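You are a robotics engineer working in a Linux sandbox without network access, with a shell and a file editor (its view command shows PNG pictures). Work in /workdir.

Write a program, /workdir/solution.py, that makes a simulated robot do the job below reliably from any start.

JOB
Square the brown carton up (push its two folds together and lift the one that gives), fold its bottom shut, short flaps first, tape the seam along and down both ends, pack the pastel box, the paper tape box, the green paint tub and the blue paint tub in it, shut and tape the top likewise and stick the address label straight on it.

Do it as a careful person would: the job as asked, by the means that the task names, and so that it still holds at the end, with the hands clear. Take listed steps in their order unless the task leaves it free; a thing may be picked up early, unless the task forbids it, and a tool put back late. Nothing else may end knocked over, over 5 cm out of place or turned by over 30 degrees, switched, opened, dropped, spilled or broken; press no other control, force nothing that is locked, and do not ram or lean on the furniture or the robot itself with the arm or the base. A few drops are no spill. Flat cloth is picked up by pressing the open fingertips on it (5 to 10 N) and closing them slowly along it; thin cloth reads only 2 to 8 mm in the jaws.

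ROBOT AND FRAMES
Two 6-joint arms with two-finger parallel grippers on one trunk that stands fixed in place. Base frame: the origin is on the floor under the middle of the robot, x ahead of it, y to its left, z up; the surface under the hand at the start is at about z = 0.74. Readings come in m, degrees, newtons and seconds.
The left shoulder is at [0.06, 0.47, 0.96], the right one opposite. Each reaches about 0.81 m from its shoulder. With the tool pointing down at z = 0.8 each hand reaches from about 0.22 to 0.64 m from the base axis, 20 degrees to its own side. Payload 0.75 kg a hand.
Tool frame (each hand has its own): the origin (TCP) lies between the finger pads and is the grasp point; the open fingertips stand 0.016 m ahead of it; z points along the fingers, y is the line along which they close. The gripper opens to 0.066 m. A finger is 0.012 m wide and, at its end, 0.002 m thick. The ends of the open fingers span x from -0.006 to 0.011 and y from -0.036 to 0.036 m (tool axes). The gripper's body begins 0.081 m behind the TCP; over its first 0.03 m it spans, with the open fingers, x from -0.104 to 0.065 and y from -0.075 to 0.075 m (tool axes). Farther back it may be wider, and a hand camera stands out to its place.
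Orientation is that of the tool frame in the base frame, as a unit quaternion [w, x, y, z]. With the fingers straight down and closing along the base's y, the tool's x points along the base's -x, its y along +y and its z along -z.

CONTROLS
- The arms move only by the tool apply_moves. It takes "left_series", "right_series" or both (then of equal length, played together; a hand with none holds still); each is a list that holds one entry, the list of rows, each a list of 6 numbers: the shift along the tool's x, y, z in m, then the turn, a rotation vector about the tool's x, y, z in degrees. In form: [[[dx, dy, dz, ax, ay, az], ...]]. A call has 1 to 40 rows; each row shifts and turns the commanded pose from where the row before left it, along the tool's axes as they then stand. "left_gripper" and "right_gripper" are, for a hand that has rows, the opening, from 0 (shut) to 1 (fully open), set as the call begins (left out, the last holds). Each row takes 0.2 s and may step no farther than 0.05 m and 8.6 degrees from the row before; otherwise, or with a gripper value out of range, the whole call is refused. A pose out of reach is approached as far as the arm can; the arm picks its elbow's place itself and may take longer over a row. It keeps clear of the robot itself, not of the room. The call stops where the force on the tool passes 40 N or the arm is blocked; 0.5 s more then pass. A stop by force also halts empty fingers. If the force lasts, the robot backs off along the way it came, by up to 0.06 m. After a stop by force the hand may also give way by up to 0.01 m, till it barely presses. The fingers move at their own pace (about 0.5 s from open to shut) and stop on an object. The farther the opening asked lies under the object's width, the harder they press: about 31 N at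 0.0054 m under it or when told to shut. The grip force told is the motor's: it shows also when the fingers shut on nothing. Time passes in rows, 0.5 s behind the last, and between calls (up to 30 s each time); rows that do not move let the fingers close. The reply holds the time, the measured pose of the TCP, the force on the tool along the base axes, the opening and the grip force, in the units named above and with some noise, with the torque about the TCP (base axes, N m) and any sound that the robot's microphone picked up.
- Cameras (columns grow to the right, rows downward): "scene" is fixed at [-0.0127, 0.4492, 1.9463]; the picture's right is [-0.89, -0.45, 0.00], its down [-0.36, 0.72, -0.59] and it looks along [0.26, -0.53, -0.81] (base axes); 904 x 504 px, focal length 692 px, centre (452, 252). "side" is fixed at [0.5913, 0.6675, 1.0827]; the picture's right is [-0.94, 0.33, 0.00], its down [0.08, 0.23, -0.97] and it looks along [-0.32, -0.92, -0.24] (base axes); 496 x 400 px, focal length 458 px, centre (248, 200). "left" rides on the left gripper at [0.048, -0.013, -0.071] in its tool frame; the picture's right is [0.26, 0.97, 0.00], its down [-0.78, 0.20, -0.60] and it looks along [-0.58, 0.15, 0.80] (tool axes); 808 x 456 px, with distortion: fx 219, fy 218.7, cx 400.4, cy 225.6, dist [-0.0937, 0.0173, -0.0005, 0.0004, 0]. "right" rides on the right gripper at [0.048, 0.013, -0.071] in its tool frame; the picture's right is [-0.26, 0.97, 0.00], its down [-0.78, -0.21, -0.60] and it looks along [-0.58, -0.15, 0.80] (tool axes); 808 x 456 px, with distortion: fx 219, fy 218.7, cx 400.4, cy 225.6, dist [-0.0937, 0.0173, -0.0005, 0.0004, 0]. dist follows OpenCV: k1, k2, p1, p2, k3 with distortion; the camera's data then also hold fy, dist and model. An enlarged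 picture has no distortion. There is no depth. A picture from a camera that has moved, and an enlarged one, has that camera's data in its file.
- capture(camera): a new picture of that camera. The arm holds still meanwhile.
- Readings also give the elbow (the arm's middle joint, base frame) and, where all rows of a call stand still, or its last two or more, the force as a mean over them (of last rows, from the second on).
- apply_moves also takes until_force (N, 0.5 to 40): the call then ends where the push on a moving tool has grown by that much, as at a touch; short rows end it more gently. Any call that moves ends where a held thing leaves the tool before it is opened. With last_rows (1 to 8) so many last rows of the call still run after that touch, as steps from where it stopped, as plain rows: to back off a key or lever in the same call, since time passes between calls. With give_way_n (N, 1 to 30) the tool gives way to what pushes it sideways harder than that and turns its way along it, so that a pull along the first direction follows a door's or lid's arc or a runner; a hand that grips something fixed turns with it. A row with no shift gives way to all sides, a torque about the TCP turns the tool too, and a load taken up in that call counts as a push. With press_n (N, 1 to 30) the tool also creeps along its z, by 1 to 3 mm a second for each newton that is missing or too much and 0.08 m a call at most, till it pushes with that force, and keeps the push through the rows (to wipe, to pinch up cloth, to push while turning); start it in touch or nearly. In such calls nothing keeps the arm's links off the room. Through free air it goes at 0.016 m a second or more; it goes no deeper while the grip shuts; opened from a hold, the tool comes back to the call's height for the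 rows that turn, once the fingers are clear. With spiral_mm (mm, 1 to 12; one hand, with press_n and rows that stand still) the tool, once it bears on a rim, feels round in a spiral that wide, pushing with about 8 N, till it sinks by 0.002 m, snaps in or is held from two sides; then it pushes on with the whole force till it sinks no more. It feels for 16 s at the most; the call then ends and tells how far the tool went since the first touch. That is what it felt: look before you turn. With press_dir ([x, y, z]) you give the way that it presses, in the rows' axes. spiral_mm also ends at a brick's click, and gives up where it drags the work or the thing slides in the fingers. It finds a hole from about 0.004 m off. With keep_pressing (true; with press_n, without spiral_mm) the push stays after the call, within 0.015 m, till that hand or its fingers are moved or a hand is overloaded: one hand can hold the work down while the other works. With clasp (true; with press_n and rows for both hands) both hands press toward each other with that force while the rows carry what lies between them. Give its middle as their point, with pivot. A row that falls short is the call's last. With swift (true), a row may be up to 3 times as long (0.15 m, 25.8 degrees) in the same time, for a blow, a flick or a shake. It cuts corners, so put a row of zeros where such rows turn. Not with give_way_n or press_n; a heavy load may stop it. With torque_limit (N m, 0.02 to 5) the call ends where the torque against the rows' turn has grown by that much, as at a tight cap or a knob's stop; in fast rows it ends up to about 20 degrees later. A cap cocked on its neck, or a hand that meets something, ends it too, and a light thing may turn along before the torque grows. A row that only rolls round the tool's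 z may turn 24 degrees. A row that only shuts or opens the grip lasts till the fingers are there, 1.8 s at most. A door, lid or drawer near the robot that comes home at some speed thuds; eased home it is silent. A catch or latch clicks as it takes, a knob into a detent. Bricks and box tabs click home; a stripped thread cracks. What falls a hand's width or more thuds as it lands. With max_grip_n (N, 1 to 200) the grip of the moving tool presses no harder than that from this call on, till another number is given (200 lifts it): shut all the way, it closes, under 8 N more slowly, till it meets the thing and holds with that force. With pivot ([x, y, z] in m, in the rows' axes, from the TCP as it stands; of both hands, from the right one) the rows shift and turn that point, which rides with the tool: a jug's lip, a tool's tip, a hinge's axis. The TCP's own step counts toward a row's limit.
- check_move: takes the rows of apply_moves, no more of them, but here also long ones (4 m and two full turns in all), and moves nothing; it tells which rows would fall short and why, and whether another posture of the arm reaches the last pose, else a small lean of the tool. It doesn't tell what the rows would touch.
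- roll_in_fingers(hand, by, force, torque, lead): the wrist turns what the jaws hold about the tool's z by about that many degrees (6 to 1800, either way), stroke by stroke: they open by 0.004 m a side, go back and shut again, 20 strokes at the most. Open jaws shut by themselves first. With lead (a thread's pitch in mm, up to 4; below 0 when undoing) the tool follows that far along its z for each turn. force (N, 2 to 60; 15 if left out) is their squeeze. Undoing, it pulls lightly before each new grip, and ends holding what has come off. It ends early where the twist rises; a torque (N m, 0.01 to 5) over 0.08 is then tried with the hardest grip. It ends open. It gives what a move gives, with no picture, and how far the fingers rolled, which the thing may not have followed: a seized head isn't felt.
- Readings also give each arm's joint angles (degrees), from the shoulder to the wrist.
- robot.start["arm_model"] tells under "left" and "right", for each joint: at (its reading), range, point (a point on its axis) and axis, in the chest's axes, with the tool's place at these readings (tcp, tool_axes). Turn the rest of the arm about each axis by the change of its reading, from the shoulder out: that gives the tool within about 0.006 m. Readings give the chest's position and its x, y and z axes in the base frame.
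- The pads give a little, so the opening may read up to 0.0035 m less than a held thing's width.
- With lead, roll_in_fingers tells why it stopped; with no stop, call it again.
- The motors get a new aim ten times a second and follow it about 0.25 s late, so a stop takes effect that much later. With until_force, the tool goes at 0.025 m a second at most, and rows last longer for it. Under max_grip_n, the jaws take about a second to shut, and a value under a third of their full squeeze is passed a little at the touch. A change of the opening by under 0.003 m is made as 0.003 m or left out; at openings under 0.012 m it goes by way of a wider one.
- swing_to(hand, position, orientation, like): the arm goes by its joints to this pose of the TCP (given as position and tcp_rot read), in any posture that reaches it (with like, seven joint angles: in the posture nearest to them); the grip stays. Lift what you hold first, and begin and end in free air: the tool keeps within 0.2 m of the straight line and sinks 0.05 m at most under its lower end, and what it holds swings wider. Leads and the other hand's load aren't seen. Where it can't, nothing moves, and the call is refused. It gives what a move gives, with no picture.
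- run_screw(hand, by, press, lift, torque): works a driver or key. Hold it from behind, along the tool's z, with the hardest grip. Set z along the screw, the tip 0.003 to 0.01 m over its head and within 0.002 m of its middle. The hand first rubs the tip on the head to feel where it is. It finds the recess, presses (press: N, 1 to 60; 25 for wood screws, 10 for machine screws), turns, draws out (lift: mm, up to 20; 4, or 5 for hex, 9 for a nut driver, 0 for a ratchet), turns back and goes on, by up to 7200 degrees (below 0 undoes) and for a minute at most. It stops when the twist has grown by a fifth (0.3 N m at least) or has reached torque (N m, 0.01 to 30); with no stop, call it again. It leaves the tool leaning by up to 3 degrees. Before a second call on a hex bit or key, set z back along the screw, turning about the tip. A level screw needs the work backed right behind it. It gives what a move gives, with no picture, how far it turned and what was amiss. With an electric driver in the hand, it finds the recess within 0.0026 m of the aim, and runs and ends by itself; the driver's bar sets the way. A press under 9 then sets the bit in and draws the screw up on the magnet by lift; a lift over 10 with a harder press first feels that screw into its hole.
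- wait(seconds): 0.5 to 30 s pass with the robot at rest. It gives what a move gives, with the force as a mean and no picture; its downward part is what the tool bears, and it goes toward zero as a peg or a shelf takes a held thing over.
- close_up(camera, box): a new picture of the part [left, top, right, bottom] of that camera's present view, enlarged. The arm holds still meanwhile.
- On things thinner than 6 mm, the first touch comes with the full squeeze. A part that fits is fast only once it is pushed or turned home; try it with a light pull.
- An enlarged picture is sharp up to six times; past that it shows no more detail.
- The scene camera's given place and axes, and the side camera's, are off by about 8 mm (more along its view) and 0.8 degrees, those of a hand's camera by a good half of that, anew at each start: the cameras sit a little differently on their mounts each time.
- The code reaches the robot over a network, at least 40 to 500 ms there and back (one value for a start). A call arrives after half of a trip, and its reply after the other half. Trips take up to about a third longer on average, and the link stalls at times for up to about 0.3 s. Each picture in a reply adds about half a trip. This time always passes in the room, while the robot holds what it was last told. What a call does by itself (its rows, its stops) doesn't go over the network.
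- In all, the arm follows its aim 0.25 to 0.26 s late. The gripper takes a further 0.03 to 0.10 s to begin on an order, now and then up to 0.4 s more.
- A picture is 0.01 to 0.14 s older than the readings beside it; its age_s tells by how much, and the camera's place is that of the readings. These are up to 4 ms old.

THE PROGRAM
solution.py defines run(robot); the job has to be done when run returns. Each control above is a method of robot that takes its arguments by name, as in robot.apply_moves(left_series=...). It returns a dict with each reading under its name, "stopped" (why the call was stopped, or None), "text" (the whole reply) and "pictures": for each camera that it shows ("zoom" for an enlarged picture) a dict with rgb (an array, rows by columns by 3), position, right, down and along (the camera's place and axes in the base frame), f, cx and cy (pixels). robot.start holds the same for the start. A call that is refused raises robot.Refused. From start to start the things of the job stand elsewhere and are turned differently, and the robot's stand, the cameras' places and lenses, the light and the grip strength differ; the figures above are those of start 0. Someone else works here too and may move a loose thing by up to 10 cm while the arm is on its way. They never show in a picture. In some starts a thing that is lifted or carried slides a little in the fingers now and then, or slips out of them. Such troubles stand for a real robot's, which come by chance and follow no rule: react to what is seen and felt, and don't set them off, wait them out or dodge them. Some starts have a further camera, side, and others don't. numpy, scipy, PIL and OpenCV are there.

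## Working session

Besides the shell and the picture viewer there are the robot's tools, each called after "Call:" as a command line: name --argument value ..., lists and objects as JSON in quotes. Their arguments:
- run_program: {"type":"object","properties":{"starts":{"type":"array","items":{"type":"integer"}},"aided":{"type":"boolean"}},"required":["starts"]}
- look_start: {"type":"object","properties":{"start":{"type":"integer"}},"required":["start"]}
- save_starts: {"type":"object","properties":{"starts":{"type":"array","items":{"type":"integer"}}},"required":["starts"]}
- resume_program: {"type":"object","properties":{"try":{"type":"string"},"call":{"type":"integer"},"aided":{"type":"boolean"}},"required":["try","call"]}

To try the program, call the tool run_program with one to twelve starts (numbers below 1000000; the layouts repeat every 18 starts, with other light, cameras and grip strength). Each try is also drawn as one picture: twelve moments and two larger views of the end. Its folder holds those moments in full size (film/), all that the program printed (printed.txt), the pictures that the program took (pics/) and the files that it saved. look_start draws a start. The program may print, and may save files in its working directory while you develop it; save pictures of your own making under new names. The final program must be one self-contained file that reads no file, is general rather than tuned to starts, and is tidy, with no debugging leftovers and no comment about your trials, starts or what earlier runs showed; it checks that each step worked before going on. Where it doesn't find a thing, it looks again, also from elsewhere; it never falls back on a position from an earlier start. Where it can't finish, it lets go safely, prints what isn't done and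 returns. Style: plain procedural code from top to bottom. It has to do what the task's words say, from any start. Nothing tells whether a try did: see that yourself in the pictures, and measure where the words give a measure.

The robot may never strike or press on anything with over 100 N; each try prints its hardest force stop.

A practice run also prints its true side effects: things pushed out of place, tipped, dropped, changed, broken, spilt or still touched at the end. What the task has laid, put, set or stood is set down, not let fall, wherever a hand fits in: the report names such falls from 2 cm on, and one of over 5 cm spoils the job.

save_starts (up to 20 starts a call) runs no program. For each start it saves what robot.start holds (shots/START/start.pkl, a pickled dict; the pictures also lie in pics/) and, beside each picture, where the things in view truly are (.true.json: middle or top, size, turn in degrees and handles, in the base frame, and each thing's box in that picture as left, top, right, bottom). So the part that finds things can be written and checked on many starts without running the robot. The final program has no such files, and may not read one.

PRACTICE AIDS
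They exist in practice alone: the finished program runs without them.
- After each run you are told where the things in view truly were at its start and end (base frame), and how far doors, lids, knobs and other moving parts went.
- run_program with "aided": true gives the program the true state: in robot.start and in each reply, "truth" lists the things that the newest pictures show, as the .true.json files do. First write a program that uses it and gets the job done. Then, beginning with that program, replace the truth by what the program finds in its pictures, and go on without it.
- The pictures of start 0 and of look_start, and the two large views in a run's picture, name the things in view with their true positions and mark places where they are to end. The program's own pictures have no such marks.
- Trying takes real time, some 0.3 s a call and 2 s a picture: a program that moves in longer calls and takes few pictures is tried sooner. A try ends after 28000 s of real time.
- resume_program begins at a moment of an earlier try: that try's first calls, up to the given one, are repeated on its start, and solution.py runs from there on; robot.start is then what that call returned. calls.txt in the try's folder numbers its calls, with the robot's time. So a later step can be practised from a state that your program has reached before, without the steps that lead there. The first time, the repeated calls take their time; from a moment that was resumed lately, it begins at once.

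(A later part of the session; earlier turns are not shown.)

View /workdir/pics/scenes0.png

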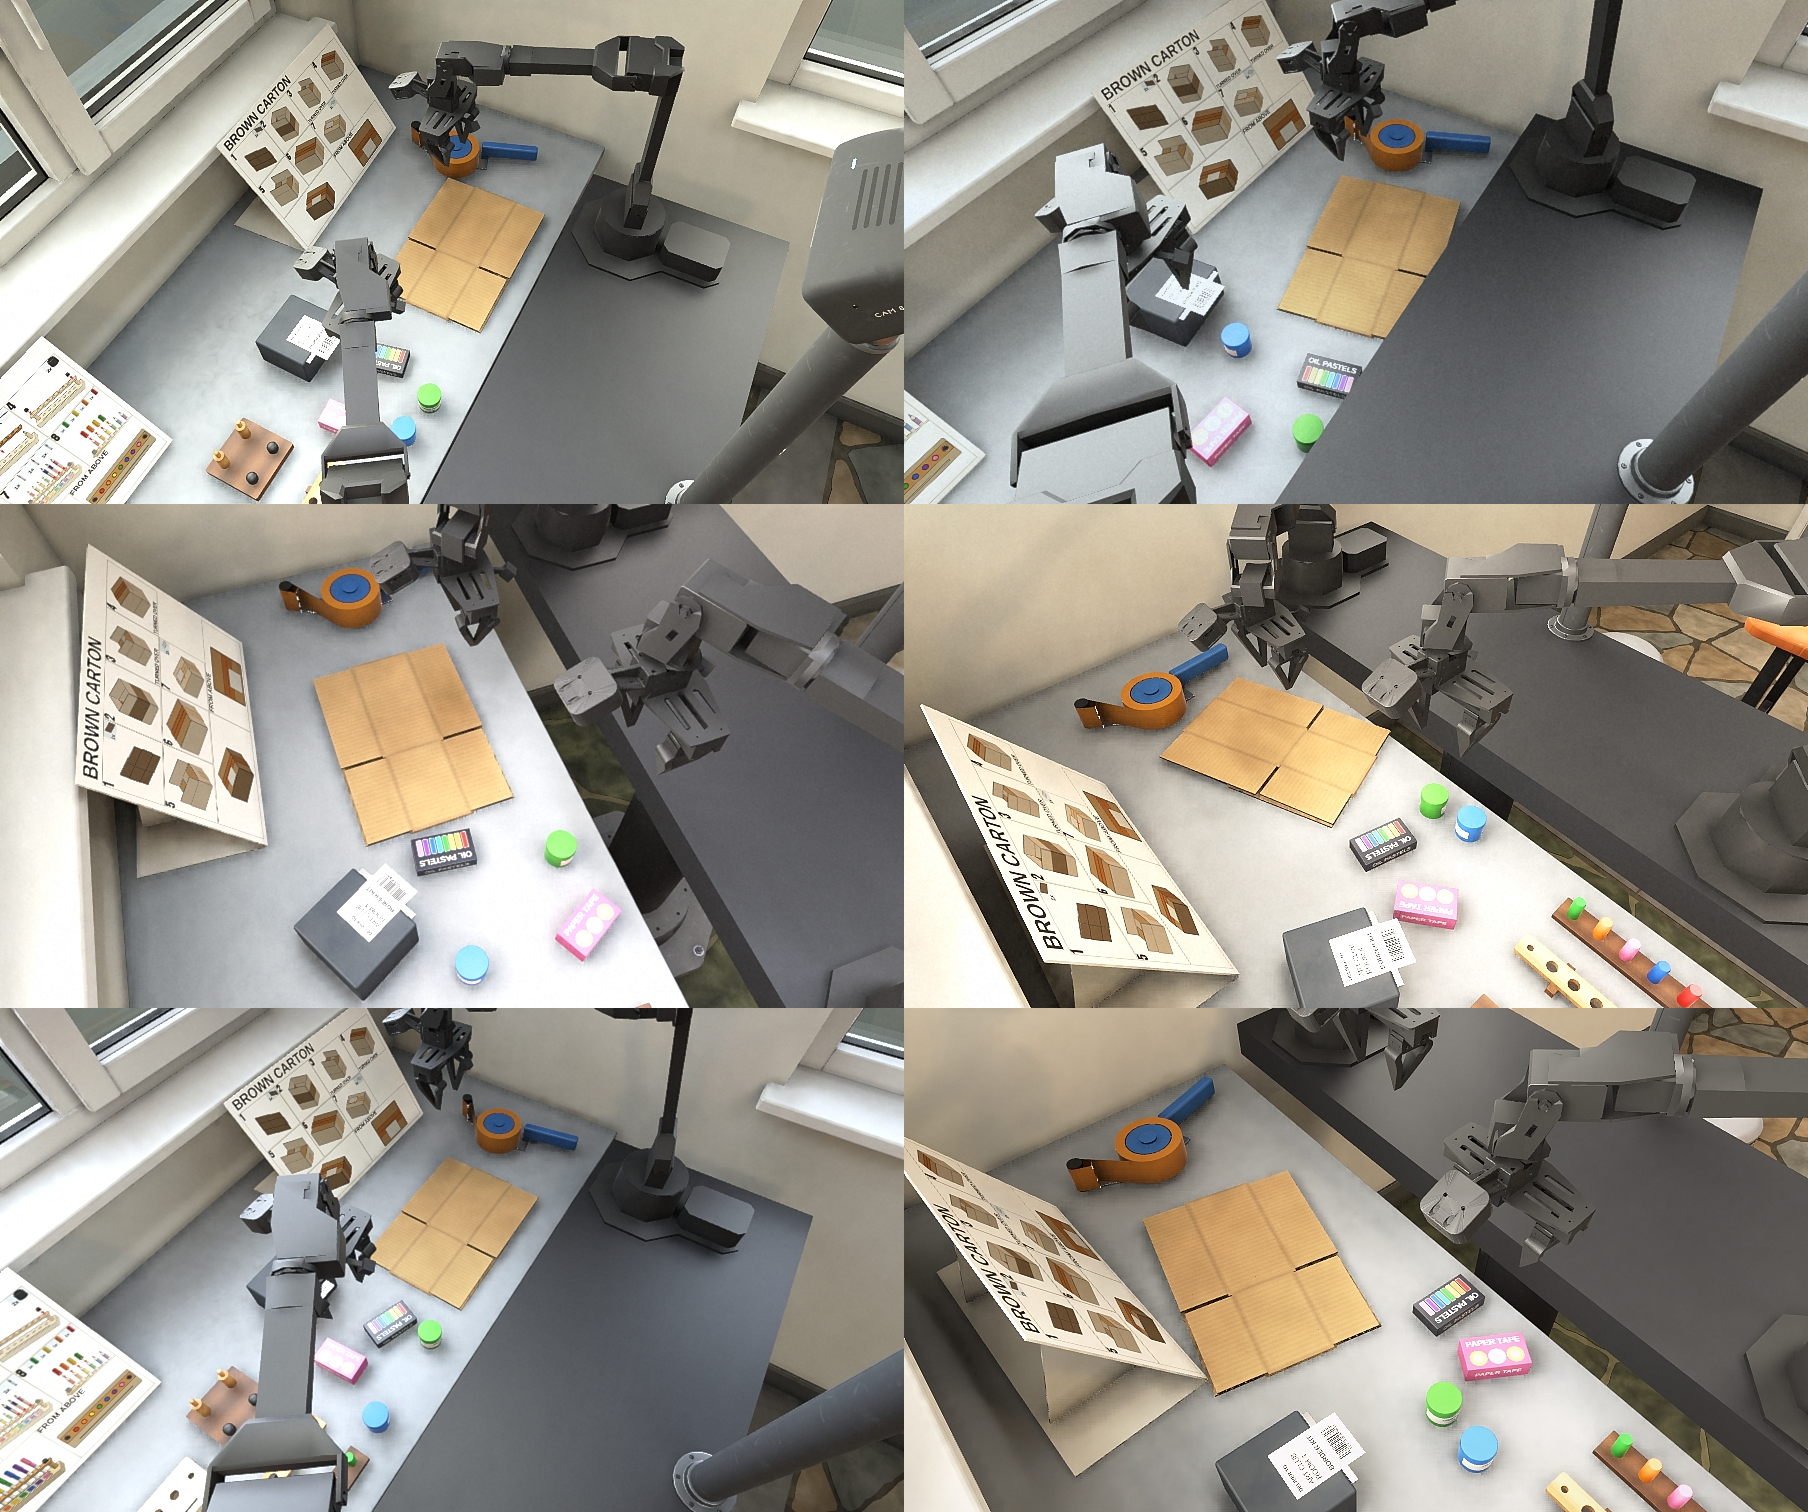

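View /workdir/pics/scenes1.png

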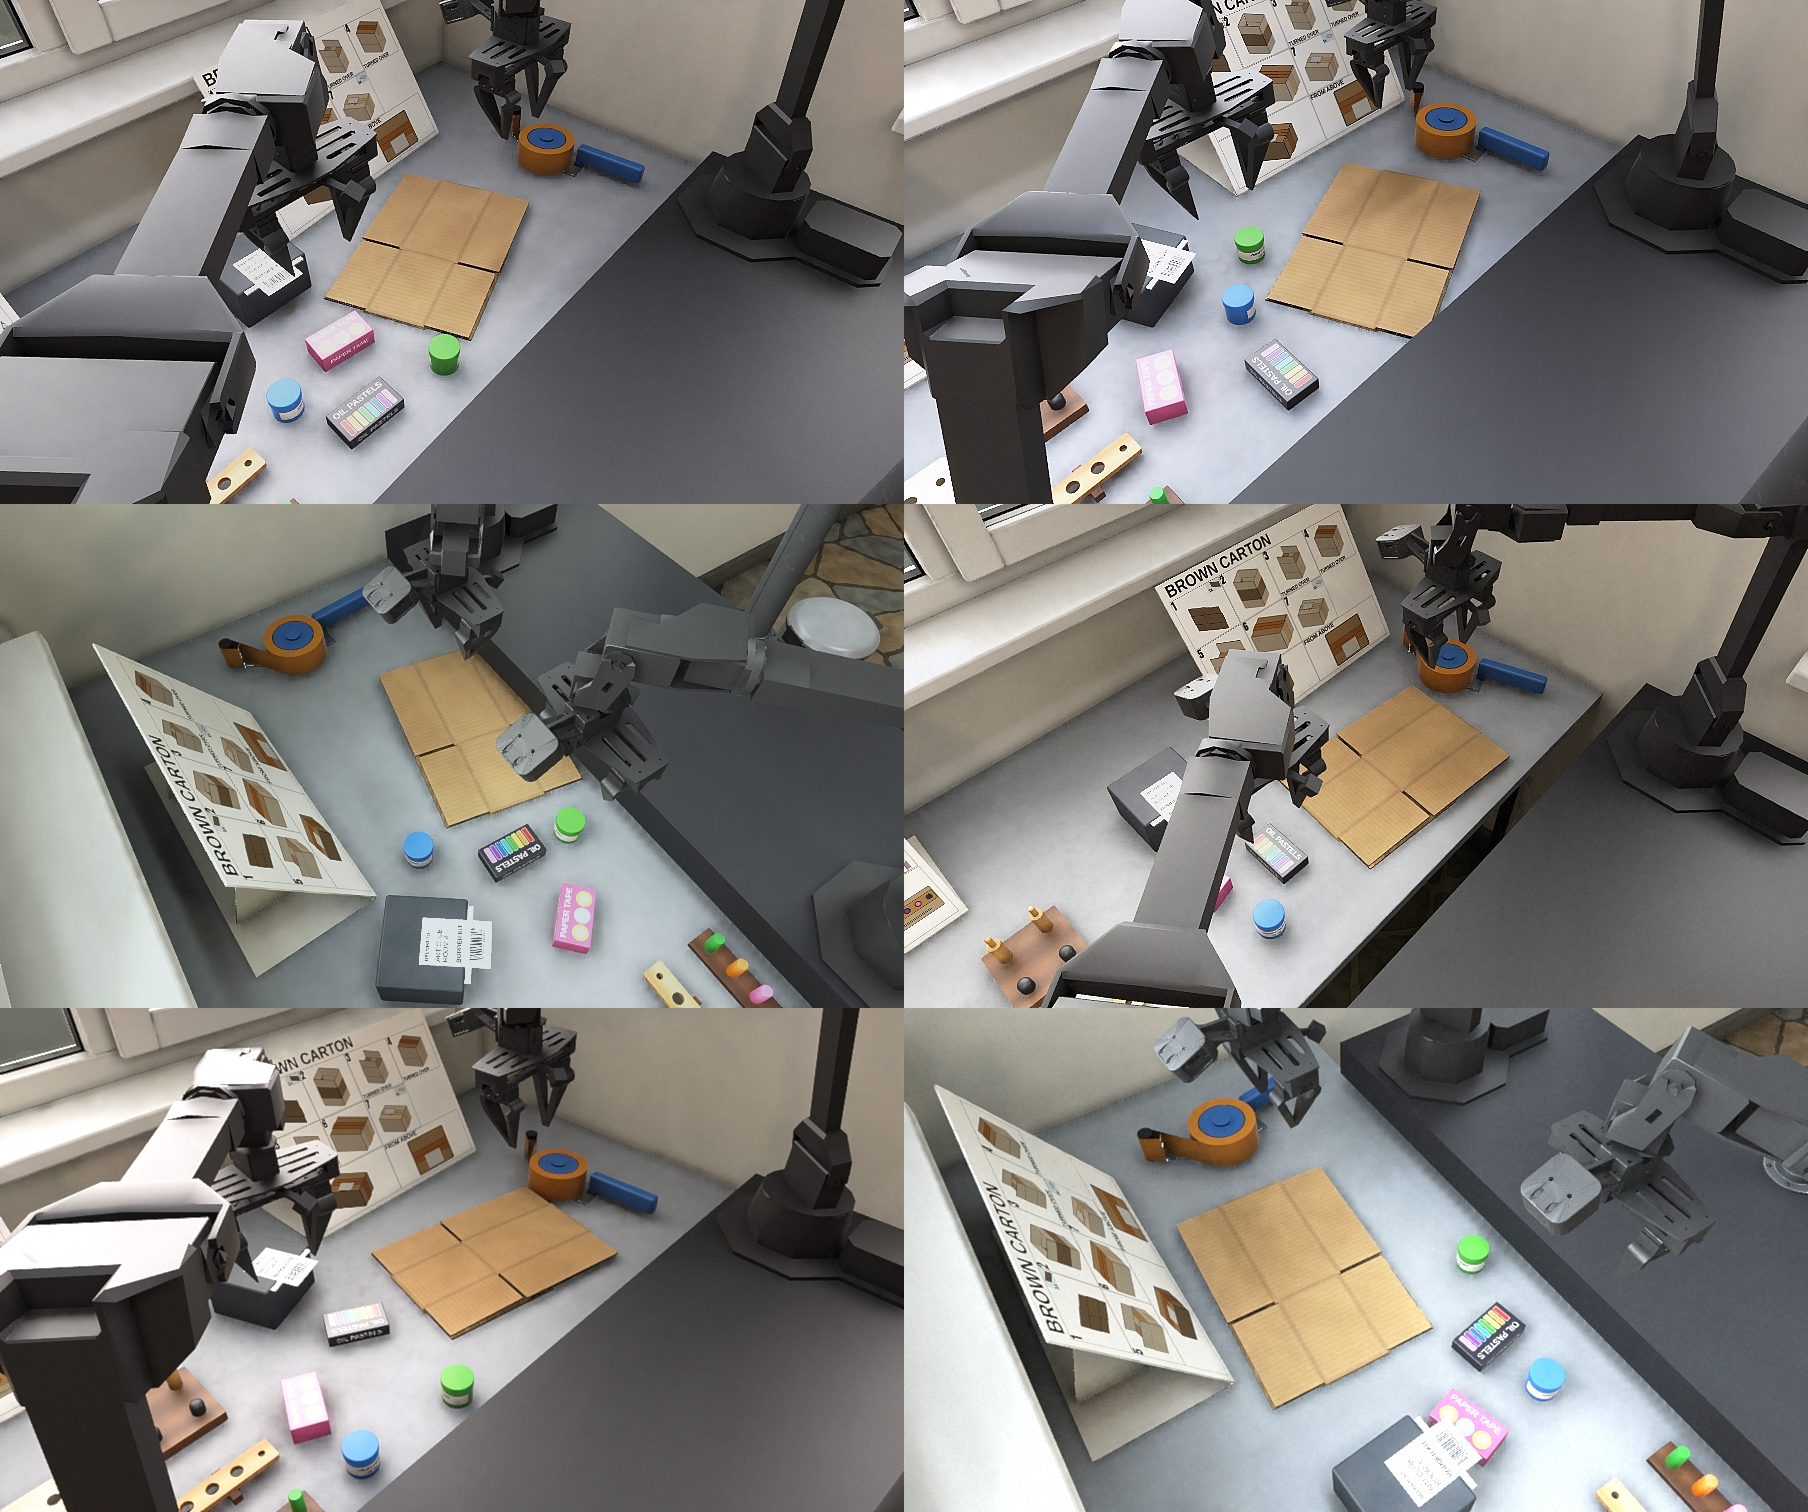

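View /workdir/pics/scenes2.png

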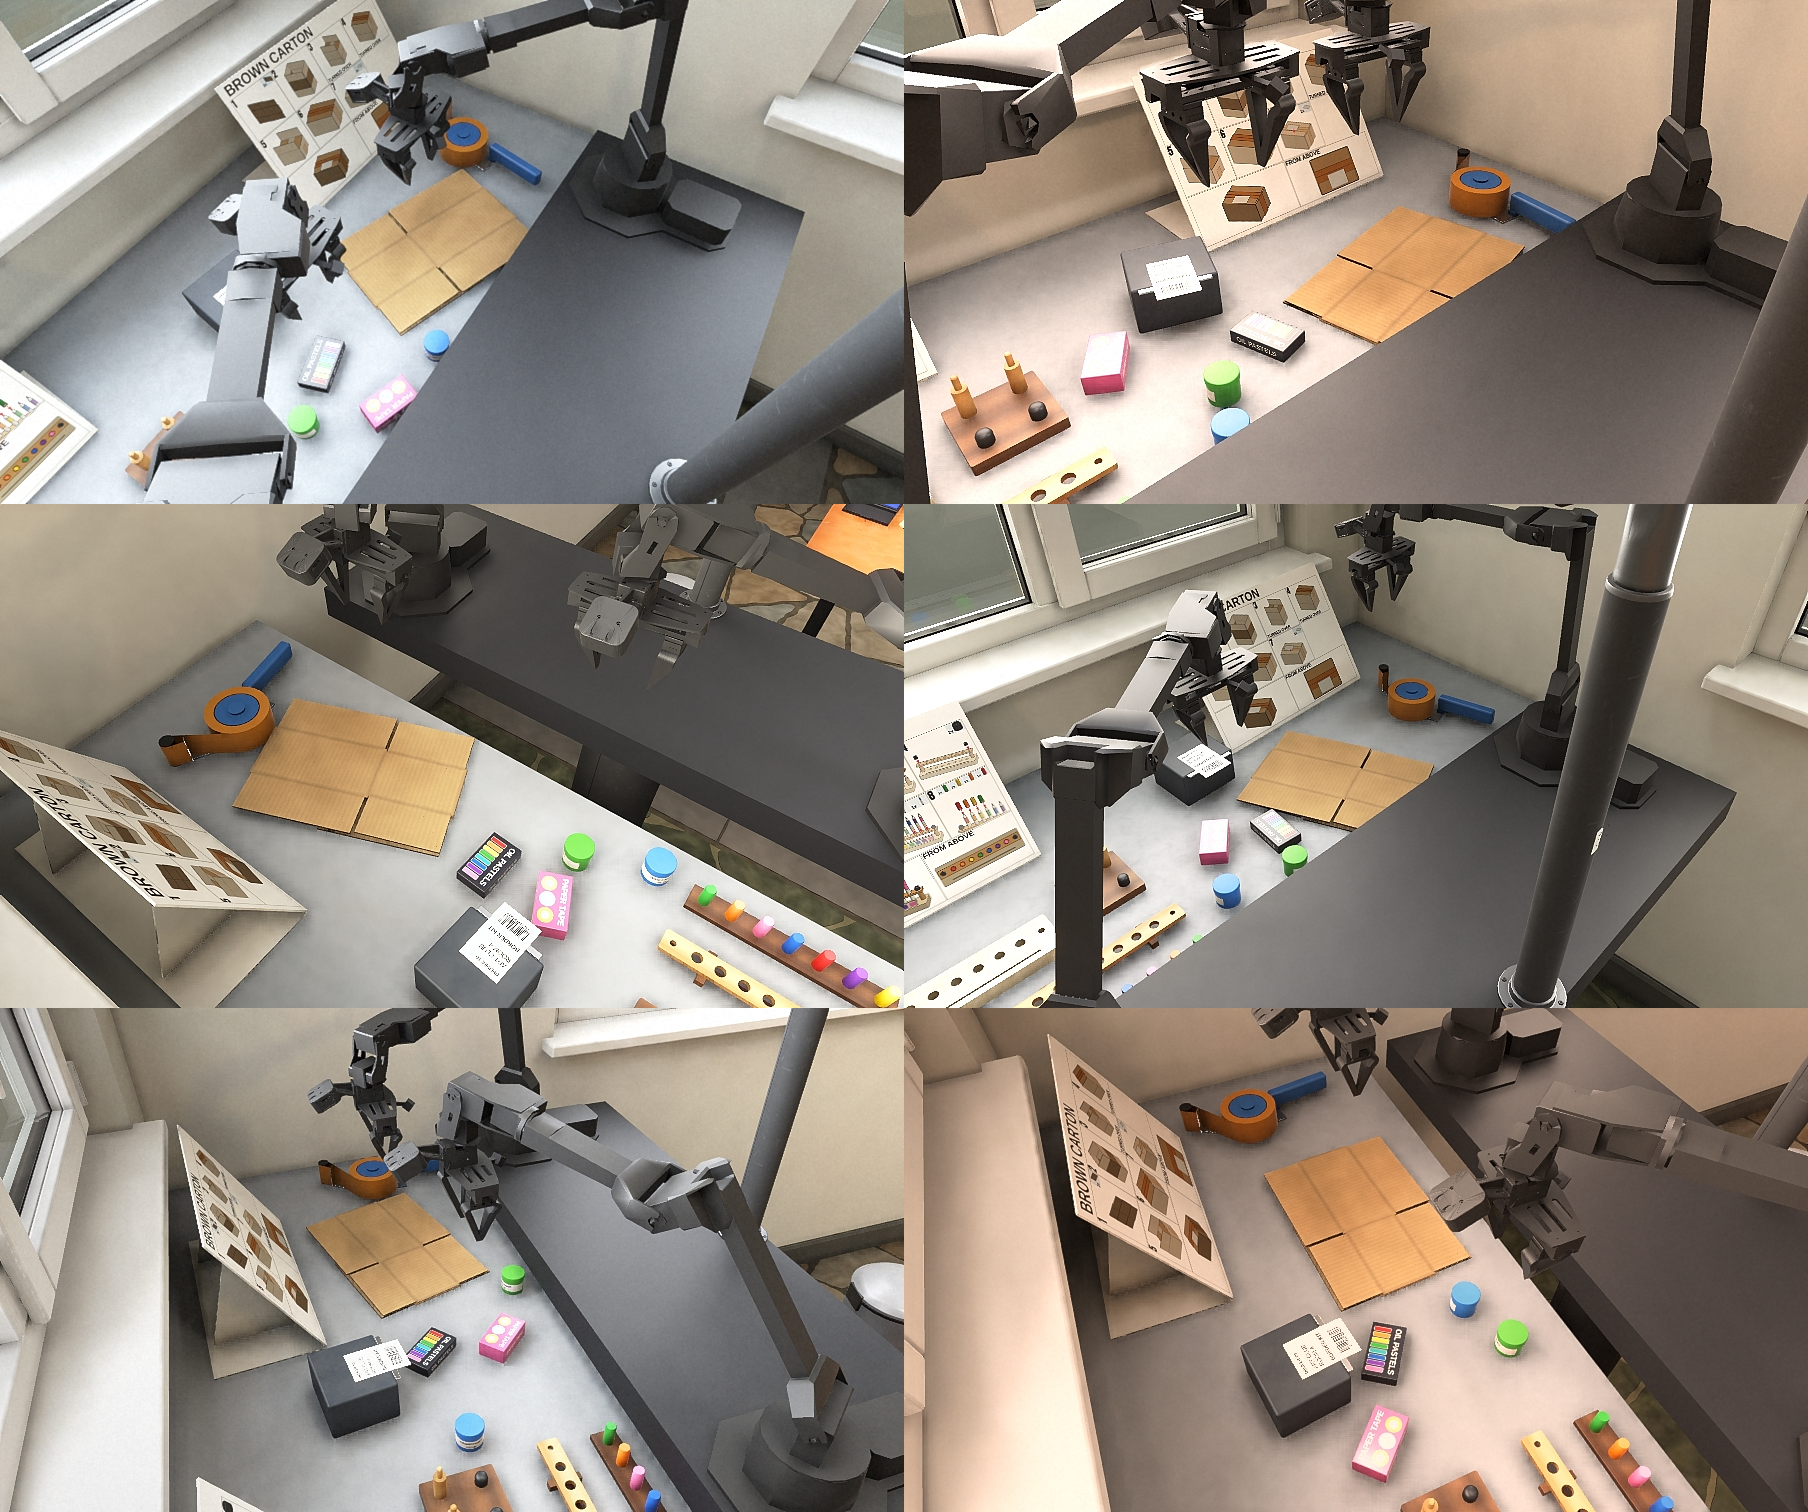

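```bash
mkdir -p /workdir/dev && cd /workdir && cat > solution.py <<'EOF'
import numpy as np
from scipy.spatial.transform import Rotation as Rot
def run(robot):
    r=robot.close_up(camera='scene', box=[200,10,410,260]); print(r['text'])
    r=robot.close_up(camera='right', box=[300,230,660,450]); print(r['text'])
    r=robot.close_up(camera='scene', box=[250,280,360,390])
    r=robot.close_up(camera='side', box=[80,240,200,360])
    z=[0,0,0,0,0,0]
    r=robot.apply_moves(right_series=[[[0,0.03,0,0,0,0]]*4]); print(r['text']); print(r.keys(), r['pictures'].keys())
    r=robot.apply_moves(right_series=[[z]*2]); print(r['text'])
    r=robot.apply_moves(right_series=[[z]*2]); print(r['text'])
    r=robot.close_up(camera='scene', box=[400,100,550,190])
    r=robot.close_up(camera='scene', box=[380,170,560,340])
    r=robot.apply_moves(right_series=[[[0,-0.03,0,0,0,0]]*4]); print(r['text'])
    r=robot.apply_moves(right_series=[[[0,-0.03,0,0,0,0]]*6]); print(r['text'])
    r=robot.capture(camera='right'); print(r['text'])
    r=robot.check_move(right_series=[[[0,0,0.3,0,0,0],[-0.5,0,0,0,0,0]]]); print(r)
    r=robot.wait(seconds=1); print(r['text'])
    print([a for a in dir(robot)])
EOF
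```

```text
(no output)
```

Call:
run_program --starts '[0]' --aided true

```text
start 0: the program ran to its end; ended at 12 s after 14 calls; force stops 0; side effects: none; picture: runs/002_start0/film.png
truly, at the start (base frame, m): brown carton middle [0.368, -0.282, 0.742], turned -90.0 degrees; pastel box middle [0.387, -0.044, 0.75], turned 12.0 degrees; brown carton inside top [0.324, -0.281, 0.813], turned -90.0 degrees; paper tape box middle [0.386, 0.098, 0.755], turned -176.0 degrees; green paint tub middle [0.268, -0.007, 0.76], turned -143.0 degrees; blue paint tub middle [0.279, 0.07, 0.76], turned 83.0 degrees; address label middle [0.504, 0.0, 0.815], turned -90.0 degrees; brown carton back wall middle [0.368, -0.421, 0.751], turned to 178.0 degrees (shut 90.0, open 0.0); brown carton back top flap middle [0.454, -0.422, 0.751], turned to 0.0 degrees (shut 90.0, open 0.0); label feeder middle [0.542, 0.0, 0.777], turned -90.0 degrees; green brush pen cap middle [0.267, 0.19, 0.768], turned -90.0 degrees; brown carton front top flap middle [0.455, -0.282, 0.742], turned to 0.0 degrees (shut 90.0, open 0.0); brown carton back bottom flap middle [0.282, -0.421, 0.751], turned to 0.0 degrees (shut 90.0, open 0.0); brown carton left wall middle [0.369, -0.251, 0.748], turned to 2.0 degrees (shut 90.0, open 0.0); brown carton left top flap middle [0.451, -0.252, 0.748], turned to 0.0 degrees (shut 90.0, open 0.0); pillar knob middle [0.472, 0.2, 0.765], turned -90.0 degrees
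truly, at the end (base frame, m): brown carton middle [0.368, -0.282, 0.742], turned -90.0 degrees; pastel box middle [0.387, -0.044, 0.75], turned 12.0 degrees; brown carton inside top [0.324, -0.281, 0.813], turned -90.0 degrees; paper tape box middle [0.386, 0.098, 0.755], turned -176.0 degrees; green paint tub middle [0.268, -0.007, 0.76], turned -143.0 degrees; blue paint tub middle [0.279, 0.07, 0.76], turned 83.0 degrees; address label middle [0.504, 0.0, 0.815], turned -90.0 degrees; blue tape gun middle [0.468, -0.6, 0.769], turned 19.0 degrees; label feeder middle [0.542, 0.0, 0.777], turned -90.0 degrees; green brush pen cap middle [0.267, 0.19, 0.768], turned -90.0 degrees; brown carton back wall middle [0.368, -0.421, 0.751], turned to 178.0 degrees (shut 90.0, open 0.0); brown carton back top flap middle [0.454, -0.422, 0.751], turned to 0.0 degrees (shut 90.0, open 0.0); pillar knob middle [0.472, 0.2, 0.765], turned -90.0 degrees; brown carton right bottom flap middle [0.286, -0.451, 0.744], turned to -0.0 degrees (shut 90.0, open 0.0); orange brush pen cap middle [0.267, 0.23, 0.768], turned -90.0 degrees; brown carton back bottom flap middle [0.282, -0.421, 0.751], turned to 0.0 degrees (shut 90.0, open 0.0)
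truly, parts that move: brown carton back wall turns from 90 (shut) to 0 (open) degrees: 178 at the start, 178 to 178 on the way, 178 at the end; brown carton back top flap turns from 90 (shut) to 0 (open) degrees: 0 at the start, 0 to 0 on the way, 0 at the end; brown carton front top flap turns from 90 (shut) to 0 (open) degrees: 0 at the start, 0 to 0 on the way, 0 at the end; brown carton back bottom flap turns from 90 (shut) to 0 (open) degrees: 0 at the start, 0 to 0 on the way, 0 at the end; brown carton left wall turns from 90 (shut) to 0 (open) degrees: 2 at the start, 2 to 2 on the way, 2 at the end; brown carton left top flap turns from 90 (shut) to 0 (open) degrees: 0 at the start, 0 to 0 on the way, 0 at the end; brown carton left bottom flap turns from 90 (shut) to 0 (open) degrees: 0 at the start, 0 to 0 on the way, 0 at the end; brown carton front bottom flap turns from 90 (shut) to 0 (open) degrees: 0 at the start, 0 to 0 on the way, 0 at the end
36], 'yaw': -90.0, 'tilt': 0, 'foot_top_z': [0.75, 0.786]}, {'name': 'brown carton back wall', 'centre': [0.368, -0.421, 0.751], 'moves': 'turns', 'axis': [-1.0, 0.0, 0.0], 'pivot': [0.368, -0.521, 0.749], 'now': 178.0, 'shut_open': [90.0, 0.0]}, {'name': 'brown carton back top flap', 'centre': [0.454, -0.422, 0.751], 'handles': [[0.482, -0.422, 0.751]], 'moves': 'turns', 'axis': [0.0, 1.0, 0.0], 'pivot': [0.419, -0.422, 0.751], 'now': 0.0, 'shut_open': [90.0, 0.0]}, {'name': 'pillar knob', 'centre': [0.472, 0.2, 0.765], 'size': [0.019, 0.019, 0.018], 'yaw': -90.0, 'tilt': 0, 'foot_top_z': [0.756, 0.774]}, {'name': 'brown carton right bottom flap', 'centre': [0.286, -0.451, 0.744], 'handles': [[0.258, -0.429, 0.743]], 'moves': 'turns', 'axis': [0.0, 1.0, -0.03], 'pivot': [0.321, -0.451, 0.744], 'now': -0.0, 'shut_open':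 [90.0, 0.0]}, {'name': 'orange brush pen cap', 'centre': [0.267, 0.23, 0.768], 'size': [0.017, 0.017, 0.036], 'yaw': -90.0, 'tilt': 0, 'foot_top_z': [0.75, 0.786]}, {'name': 'brown carton back bottom flap', 'centre': [0.282, -0.421, 0.751], 'handles': [[0.254, -0.453, 0.751]], 'moves': 'turns', 'axis': [0.0, -1.0, 0.0], 'pivot': [0.317, -0.421, 0.751], 'now': 0.0, 'shut_open': [90.0, 0.0]}], 'pictures': {}}
time_s: 11.7
left_position: [0.3535, 0.0113, 0.9869]
left_tcp_rot: [-0.004, 0.0, 1.0, 0.007]
left_wrist_force: [-0.6, 1.4, -0.3]
left_mean force: [-1.44, 2.07, -0.51]
left_wrist_torque: [0.12, -0.02, -0.01]
left_finger_gap: 0.066
left_gripper_force: 0.0
left_joint angles: [57.4, 44.6, 0.0, 35.0, 0.0, 101.5, 57.3]
left_elbow: [0.196, 0.257, 1.1321]
right_position: [0.4011, -0.5505, 1.0215]
right_tcp_rot: [-0.005, 0.0, 1.0, 0.003]
right_wrist_force: [-9.7, 2.6, -4.6]
right_mean force: [-10.08, 3.11, -5.43]
right_wrist_torque: [-0.15, -0.18, -0.03]
right_finger_gap: 0.066
right_gripper_force: 0.0
right_joint angles: [-13.3, -0.8, 0.0, 98.4, 0.1, 83.1, -13.4]
right_elbow: [0.1141, -0.483, 1.261]
chest position: [0.0, 0.0, 0.9598]
chest axes: [[1.0, 0.0, 0.0], [0.0, 1.0, 0.0], [0.0, 0.0, 1.0]]
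['Refused', '__class__', '__delattr__', '__dict__', '__dir__', '__doc__', '__eq__', '__firstlineno__', '__format__', '__ge__', '__getattr__', '__getattribute__', '__getstate__', '__gt__', '__hash__', '__init__', '__init_subclass__', '__le__', '__lt__', '__module__', '__ne__', '__new__', '__reduce__', '__reduce_ex__', '__repr__', '__setattr__', '__sizeof__', '__static_attributes__', '__str__', '__subclasshook__', '__weakref__', '_answer', '_n', 'start']
```

```bash
cd /workdir && ls -R runs/002_start0 | head -80; cat runs/002_start0/calls.txt; grep -v '^left\|^chest\|elbow' runs/002_start0/printed.txt | cut -c1-900
```

```text
runs/002_start0:
calls.txt
film
film.png
pics
printed.txt
solution.py

runs/002_start0/film:
00_0s.png
01_0s.png
02_5s.png
03_5s.png
04_5s.png
05_5s.png
06_12s.png
07_12s.png
08_12s.png
09_12s.png
10_12s.png
11_12s.png

runs/002_start0/pics:
000_left.json
000_left.png
000_right.json
000_right.png
000_scene.json
000_scene.png
000_side.json
000_side.png
001_zoom.json
001_zoom.png
002_zoom.json
002_zoom.png
003_zoom.json
003_zoom.png
004_zoom.json
004_zoom.png
009_zoom.json
009_zoom.png
010_zoom.json
010_zoom.png
013_right.json
013_right.png
1 0.2 s close_up
2 0.6 s close_up
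3 0.9 s close_up
4 1.3 s close_up
5 2.9 s apply_moves
6 4.0 s apply_moves
7 5.2 s apply_moves
8 5.4 s close_up
9 5.7 s close_up
10 7.4 s apply_moves
11 9.4 s apply_moves
12 9.6 s capture
13 9.9 s check_move
14 11.7 s wait
2.02 times; it has an f, cx and cy of its own
1.81 times; it has an f, cx and cy of its own
time_s: 2.9
right_position: [0.4011, -0.2527, 1.0222]
right_tcp_rot: [-0.003, -0.002, 1.0, -0.002]
right_wrist_force: [-13.3, -8.1, -7.4]
right_wrist_torque: [0.18, -0.33, 0.01]
right_finger_gap: 0.066
right_gripper_force: 0.1
right_joint angles: [32.5, 9.2, 0.0, 85.5, 0.0, 85.7, 32.3]
right joints allow a turn about the tool's z of: [140.0, -200.0]
time_s: 4.0
right_position: [0.4015, -0.2519, 1.0222]
right_tcp_rot: [-0.003, -0.002, 1.0, -0.002]
right_wrist_force: [-12.2, -8.0, -6.2]
right_mean force: [-12.42, -8.72, -6.76]
right_wrist_torque: [0.25, -0.28, 0.02]
right_finger_gap: 0.066
right_gripper_force: 0.0
right_joint angles: [32.5, 9.4, 0.0, 85.3, 0.0, 85.8, 32.3]
right joints allow a turn about the tool's z of: [140.0, -200.0]
time_s: 5.2
right_position: [0.4016, -0.2518, 1.0225]
right_tcp_rot: [-0.003, -0.002, 1.0, -0.002]
right_wrist_force: [-11.0, -7.2, -5.6]
right_mean force: [-11.41, -7.89, -6.46]
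right_wrist_torque: [0.23, -0.31, 0.04]
right_finger_gap: 0.066
right_gripper_force: 0.0
right_joint angles: [32.6, 9.4, 0.0, 85.2, 0.0, 85.8, 32.3]
right joints allow a turn about the tool's z of: [140.0, -200.0]
time_s: 7.4
right_position: [0.4073, -0.371, 1.0165]
right_tcp_rot: [-0.013, -0.001, 1.0, -0.004]
right_wrist_force: [14.1, 3.5, 4.5]
right_wrist_torque: [-0.19, 0.37, -0.06]
right_finger_gap: 0.066
right_gripper_force: 0.1
right_joint angles: [16.0, 1.9, 0.0, 96.1, 0.0, 83.6, 15.8]
right joints allow a turn about the tool's z of: [160.0, -190.0]
time_s: 9.4
right_position: [0.4008, -0.5495, 1.021]
right_tcp_rot: [-0.006, -0.001, 1.0, 0.002]
right_wrist_force: [-11.8, 2.9, -6.3]
right_wrist_torque: [-0.14, -0.26, -0.03]
right_finger_gap: 0.066
right_gripper_force: 0.1
right_joint angles: [-13.2, -0.8, 0.0, 98.5, 0.1, 83.1, -13.3]
right joints allow a turn about the tool's z of: [180.0, -160.0]
taken
{'stopped': None, 'text': 'right hand would fall short: row 2 (row 2: joint 2 at its end (1 is at the shoulder); short by 0.257 m and 0.0 degrees; no clear posture reaches the last pose from here)', 'right hand would fall short': 'row 2 (row 2: joint 2 at its end (1 is at the shoulder); short by 0.257 m and 0.0 degrees; no clear posture reaches the last pose from here)', 'truth': [{'name': 'brown carton', 'centre': [0.368, -0.282, 0.742], 'size': [0.2, 0.101, 0.004], 'yaw': -90.0, 'tilt': 0, 'foot_top_z': [0.74, 0.743]}, {'name': 'pastel box', 'centre': [0.387, -0.044, 0.75], 'size': [0.09, 0.052, 0.02], 'yaw': 12.0, 'tilt': 0, 'foot_top_z': [0.74, 0.76]}, {'name': 'brown carton inside', 'top': [0.324, -0.281, 0.813], 'size': [0.188, 0.128], 'yaw': -90.0}, {'name': 'paper tape box', 'centre': [0.386, 0.098, 0.755], 'size': [0.085, 0.048, 0.03], 'yaw': -176.0, 'tilt':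 0, 'foot_top_z': [0.
time_s: 11.7
right_position: [0.4011, -0.5505, 1.0215]
right_tcp_rot: [-0.005, 0.0, 1.0, 0.003]
right_wrist_force: [-9.7, 2.6, -4.6]
right_mean force: [-10.08, 3.11, -5.43]
right_wrist_torque: [-0.15, -0.18, -0.03]
right_finger_gap: 0.066
right_gripper_force: 0.0
right_joint angles: [-13.3, -0.8, 0.0, 98.4, 0.1, 83.1, -13.4]
['Refused', '__class__', '__delattr__', '__dict__', '__dir__', '__doc__', '__eq__', '__firstlineno__', '__format__', '__ge__', '__getattr__', '__getattribute__', '__getstate__', '__gt__', '__hash__', '__init__', '__init_subclass__', '__le__', '__lt__', '__module__', '__ne__', '__new__', '__reduce__', '__reduce_ex__', '__repr__', '__setattr__', '__sizeof__', '__static_attributes__', '__str__', '__subclasshook__', '__weakref__', '_answer', '_n', 'start']
```

```bash
cd /workdir && cat > dev/m.py <<'EOF'
#!/usr/bin/env python3
"""m.py out cols scale file... : montage"""
import sys
from PIL import Image, ImageDraw
out,cols,sc=sys.argv[1],int(sys.argv[2]),float(sys.argv[3])
fs=sys.argv[4:]
ims=[]
for f in fs:
    crop=None
    if '@' in f:
        f,c=f.split('@'); crop=[int(v) for v in c.split(',')]
    im=Image.open(f).convert('RGB')
    if crop: im=im.crop(crop)
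    im=im.resize((int(im.width*sc),int(im.height*sc)),Image.LANCZOS)
    d=ImageDraw.Draw(im); t=f.split('/')[-1][:-4]; d.rectangle([0,0,6*len(t)+4,11],fill='black'); d.text((2,0),t,fill='yellow')
    ims.append(im)
w=max(i.width for i in ims);h=max(i.height for i in ims)
rows=(len(ims)+cols-1)//cols
M=Image.new('RGB',(w*cols,h*rows))
for k,i in enumerate(ims): M.paste(i,((k%cols)*w,(k//cols)*h))
M.save(out); print(M.size)
EOF
chmod +x dev/m.py; P=runs/002_start0/pics; python3 -c "
from PIL import Image; import glob
for f in sorted(glob.glob('$P/*zoom.png')): print(f, Image.open(f).size)"; dev/m.py pics/a.png 3 1 $P/00[1-4]_zoom.png $P/009_zoom.png $P/010_zoom.png
```

```text
runs/002_start0/pics/001_zoom.png (904, 504)
runs/002_start0/pics/002_zoom.png (808, 455)
runs/002_start0/pics/003_zoom.png (904, 504)
runs/002_start0/pics/004_zoom.png (496, 400)
runs/002_start0/pics/009_zoom.png (904, 504)
runs/002_start0/pics/010_zoom.png (904, 504)
(2712, 1008)
```

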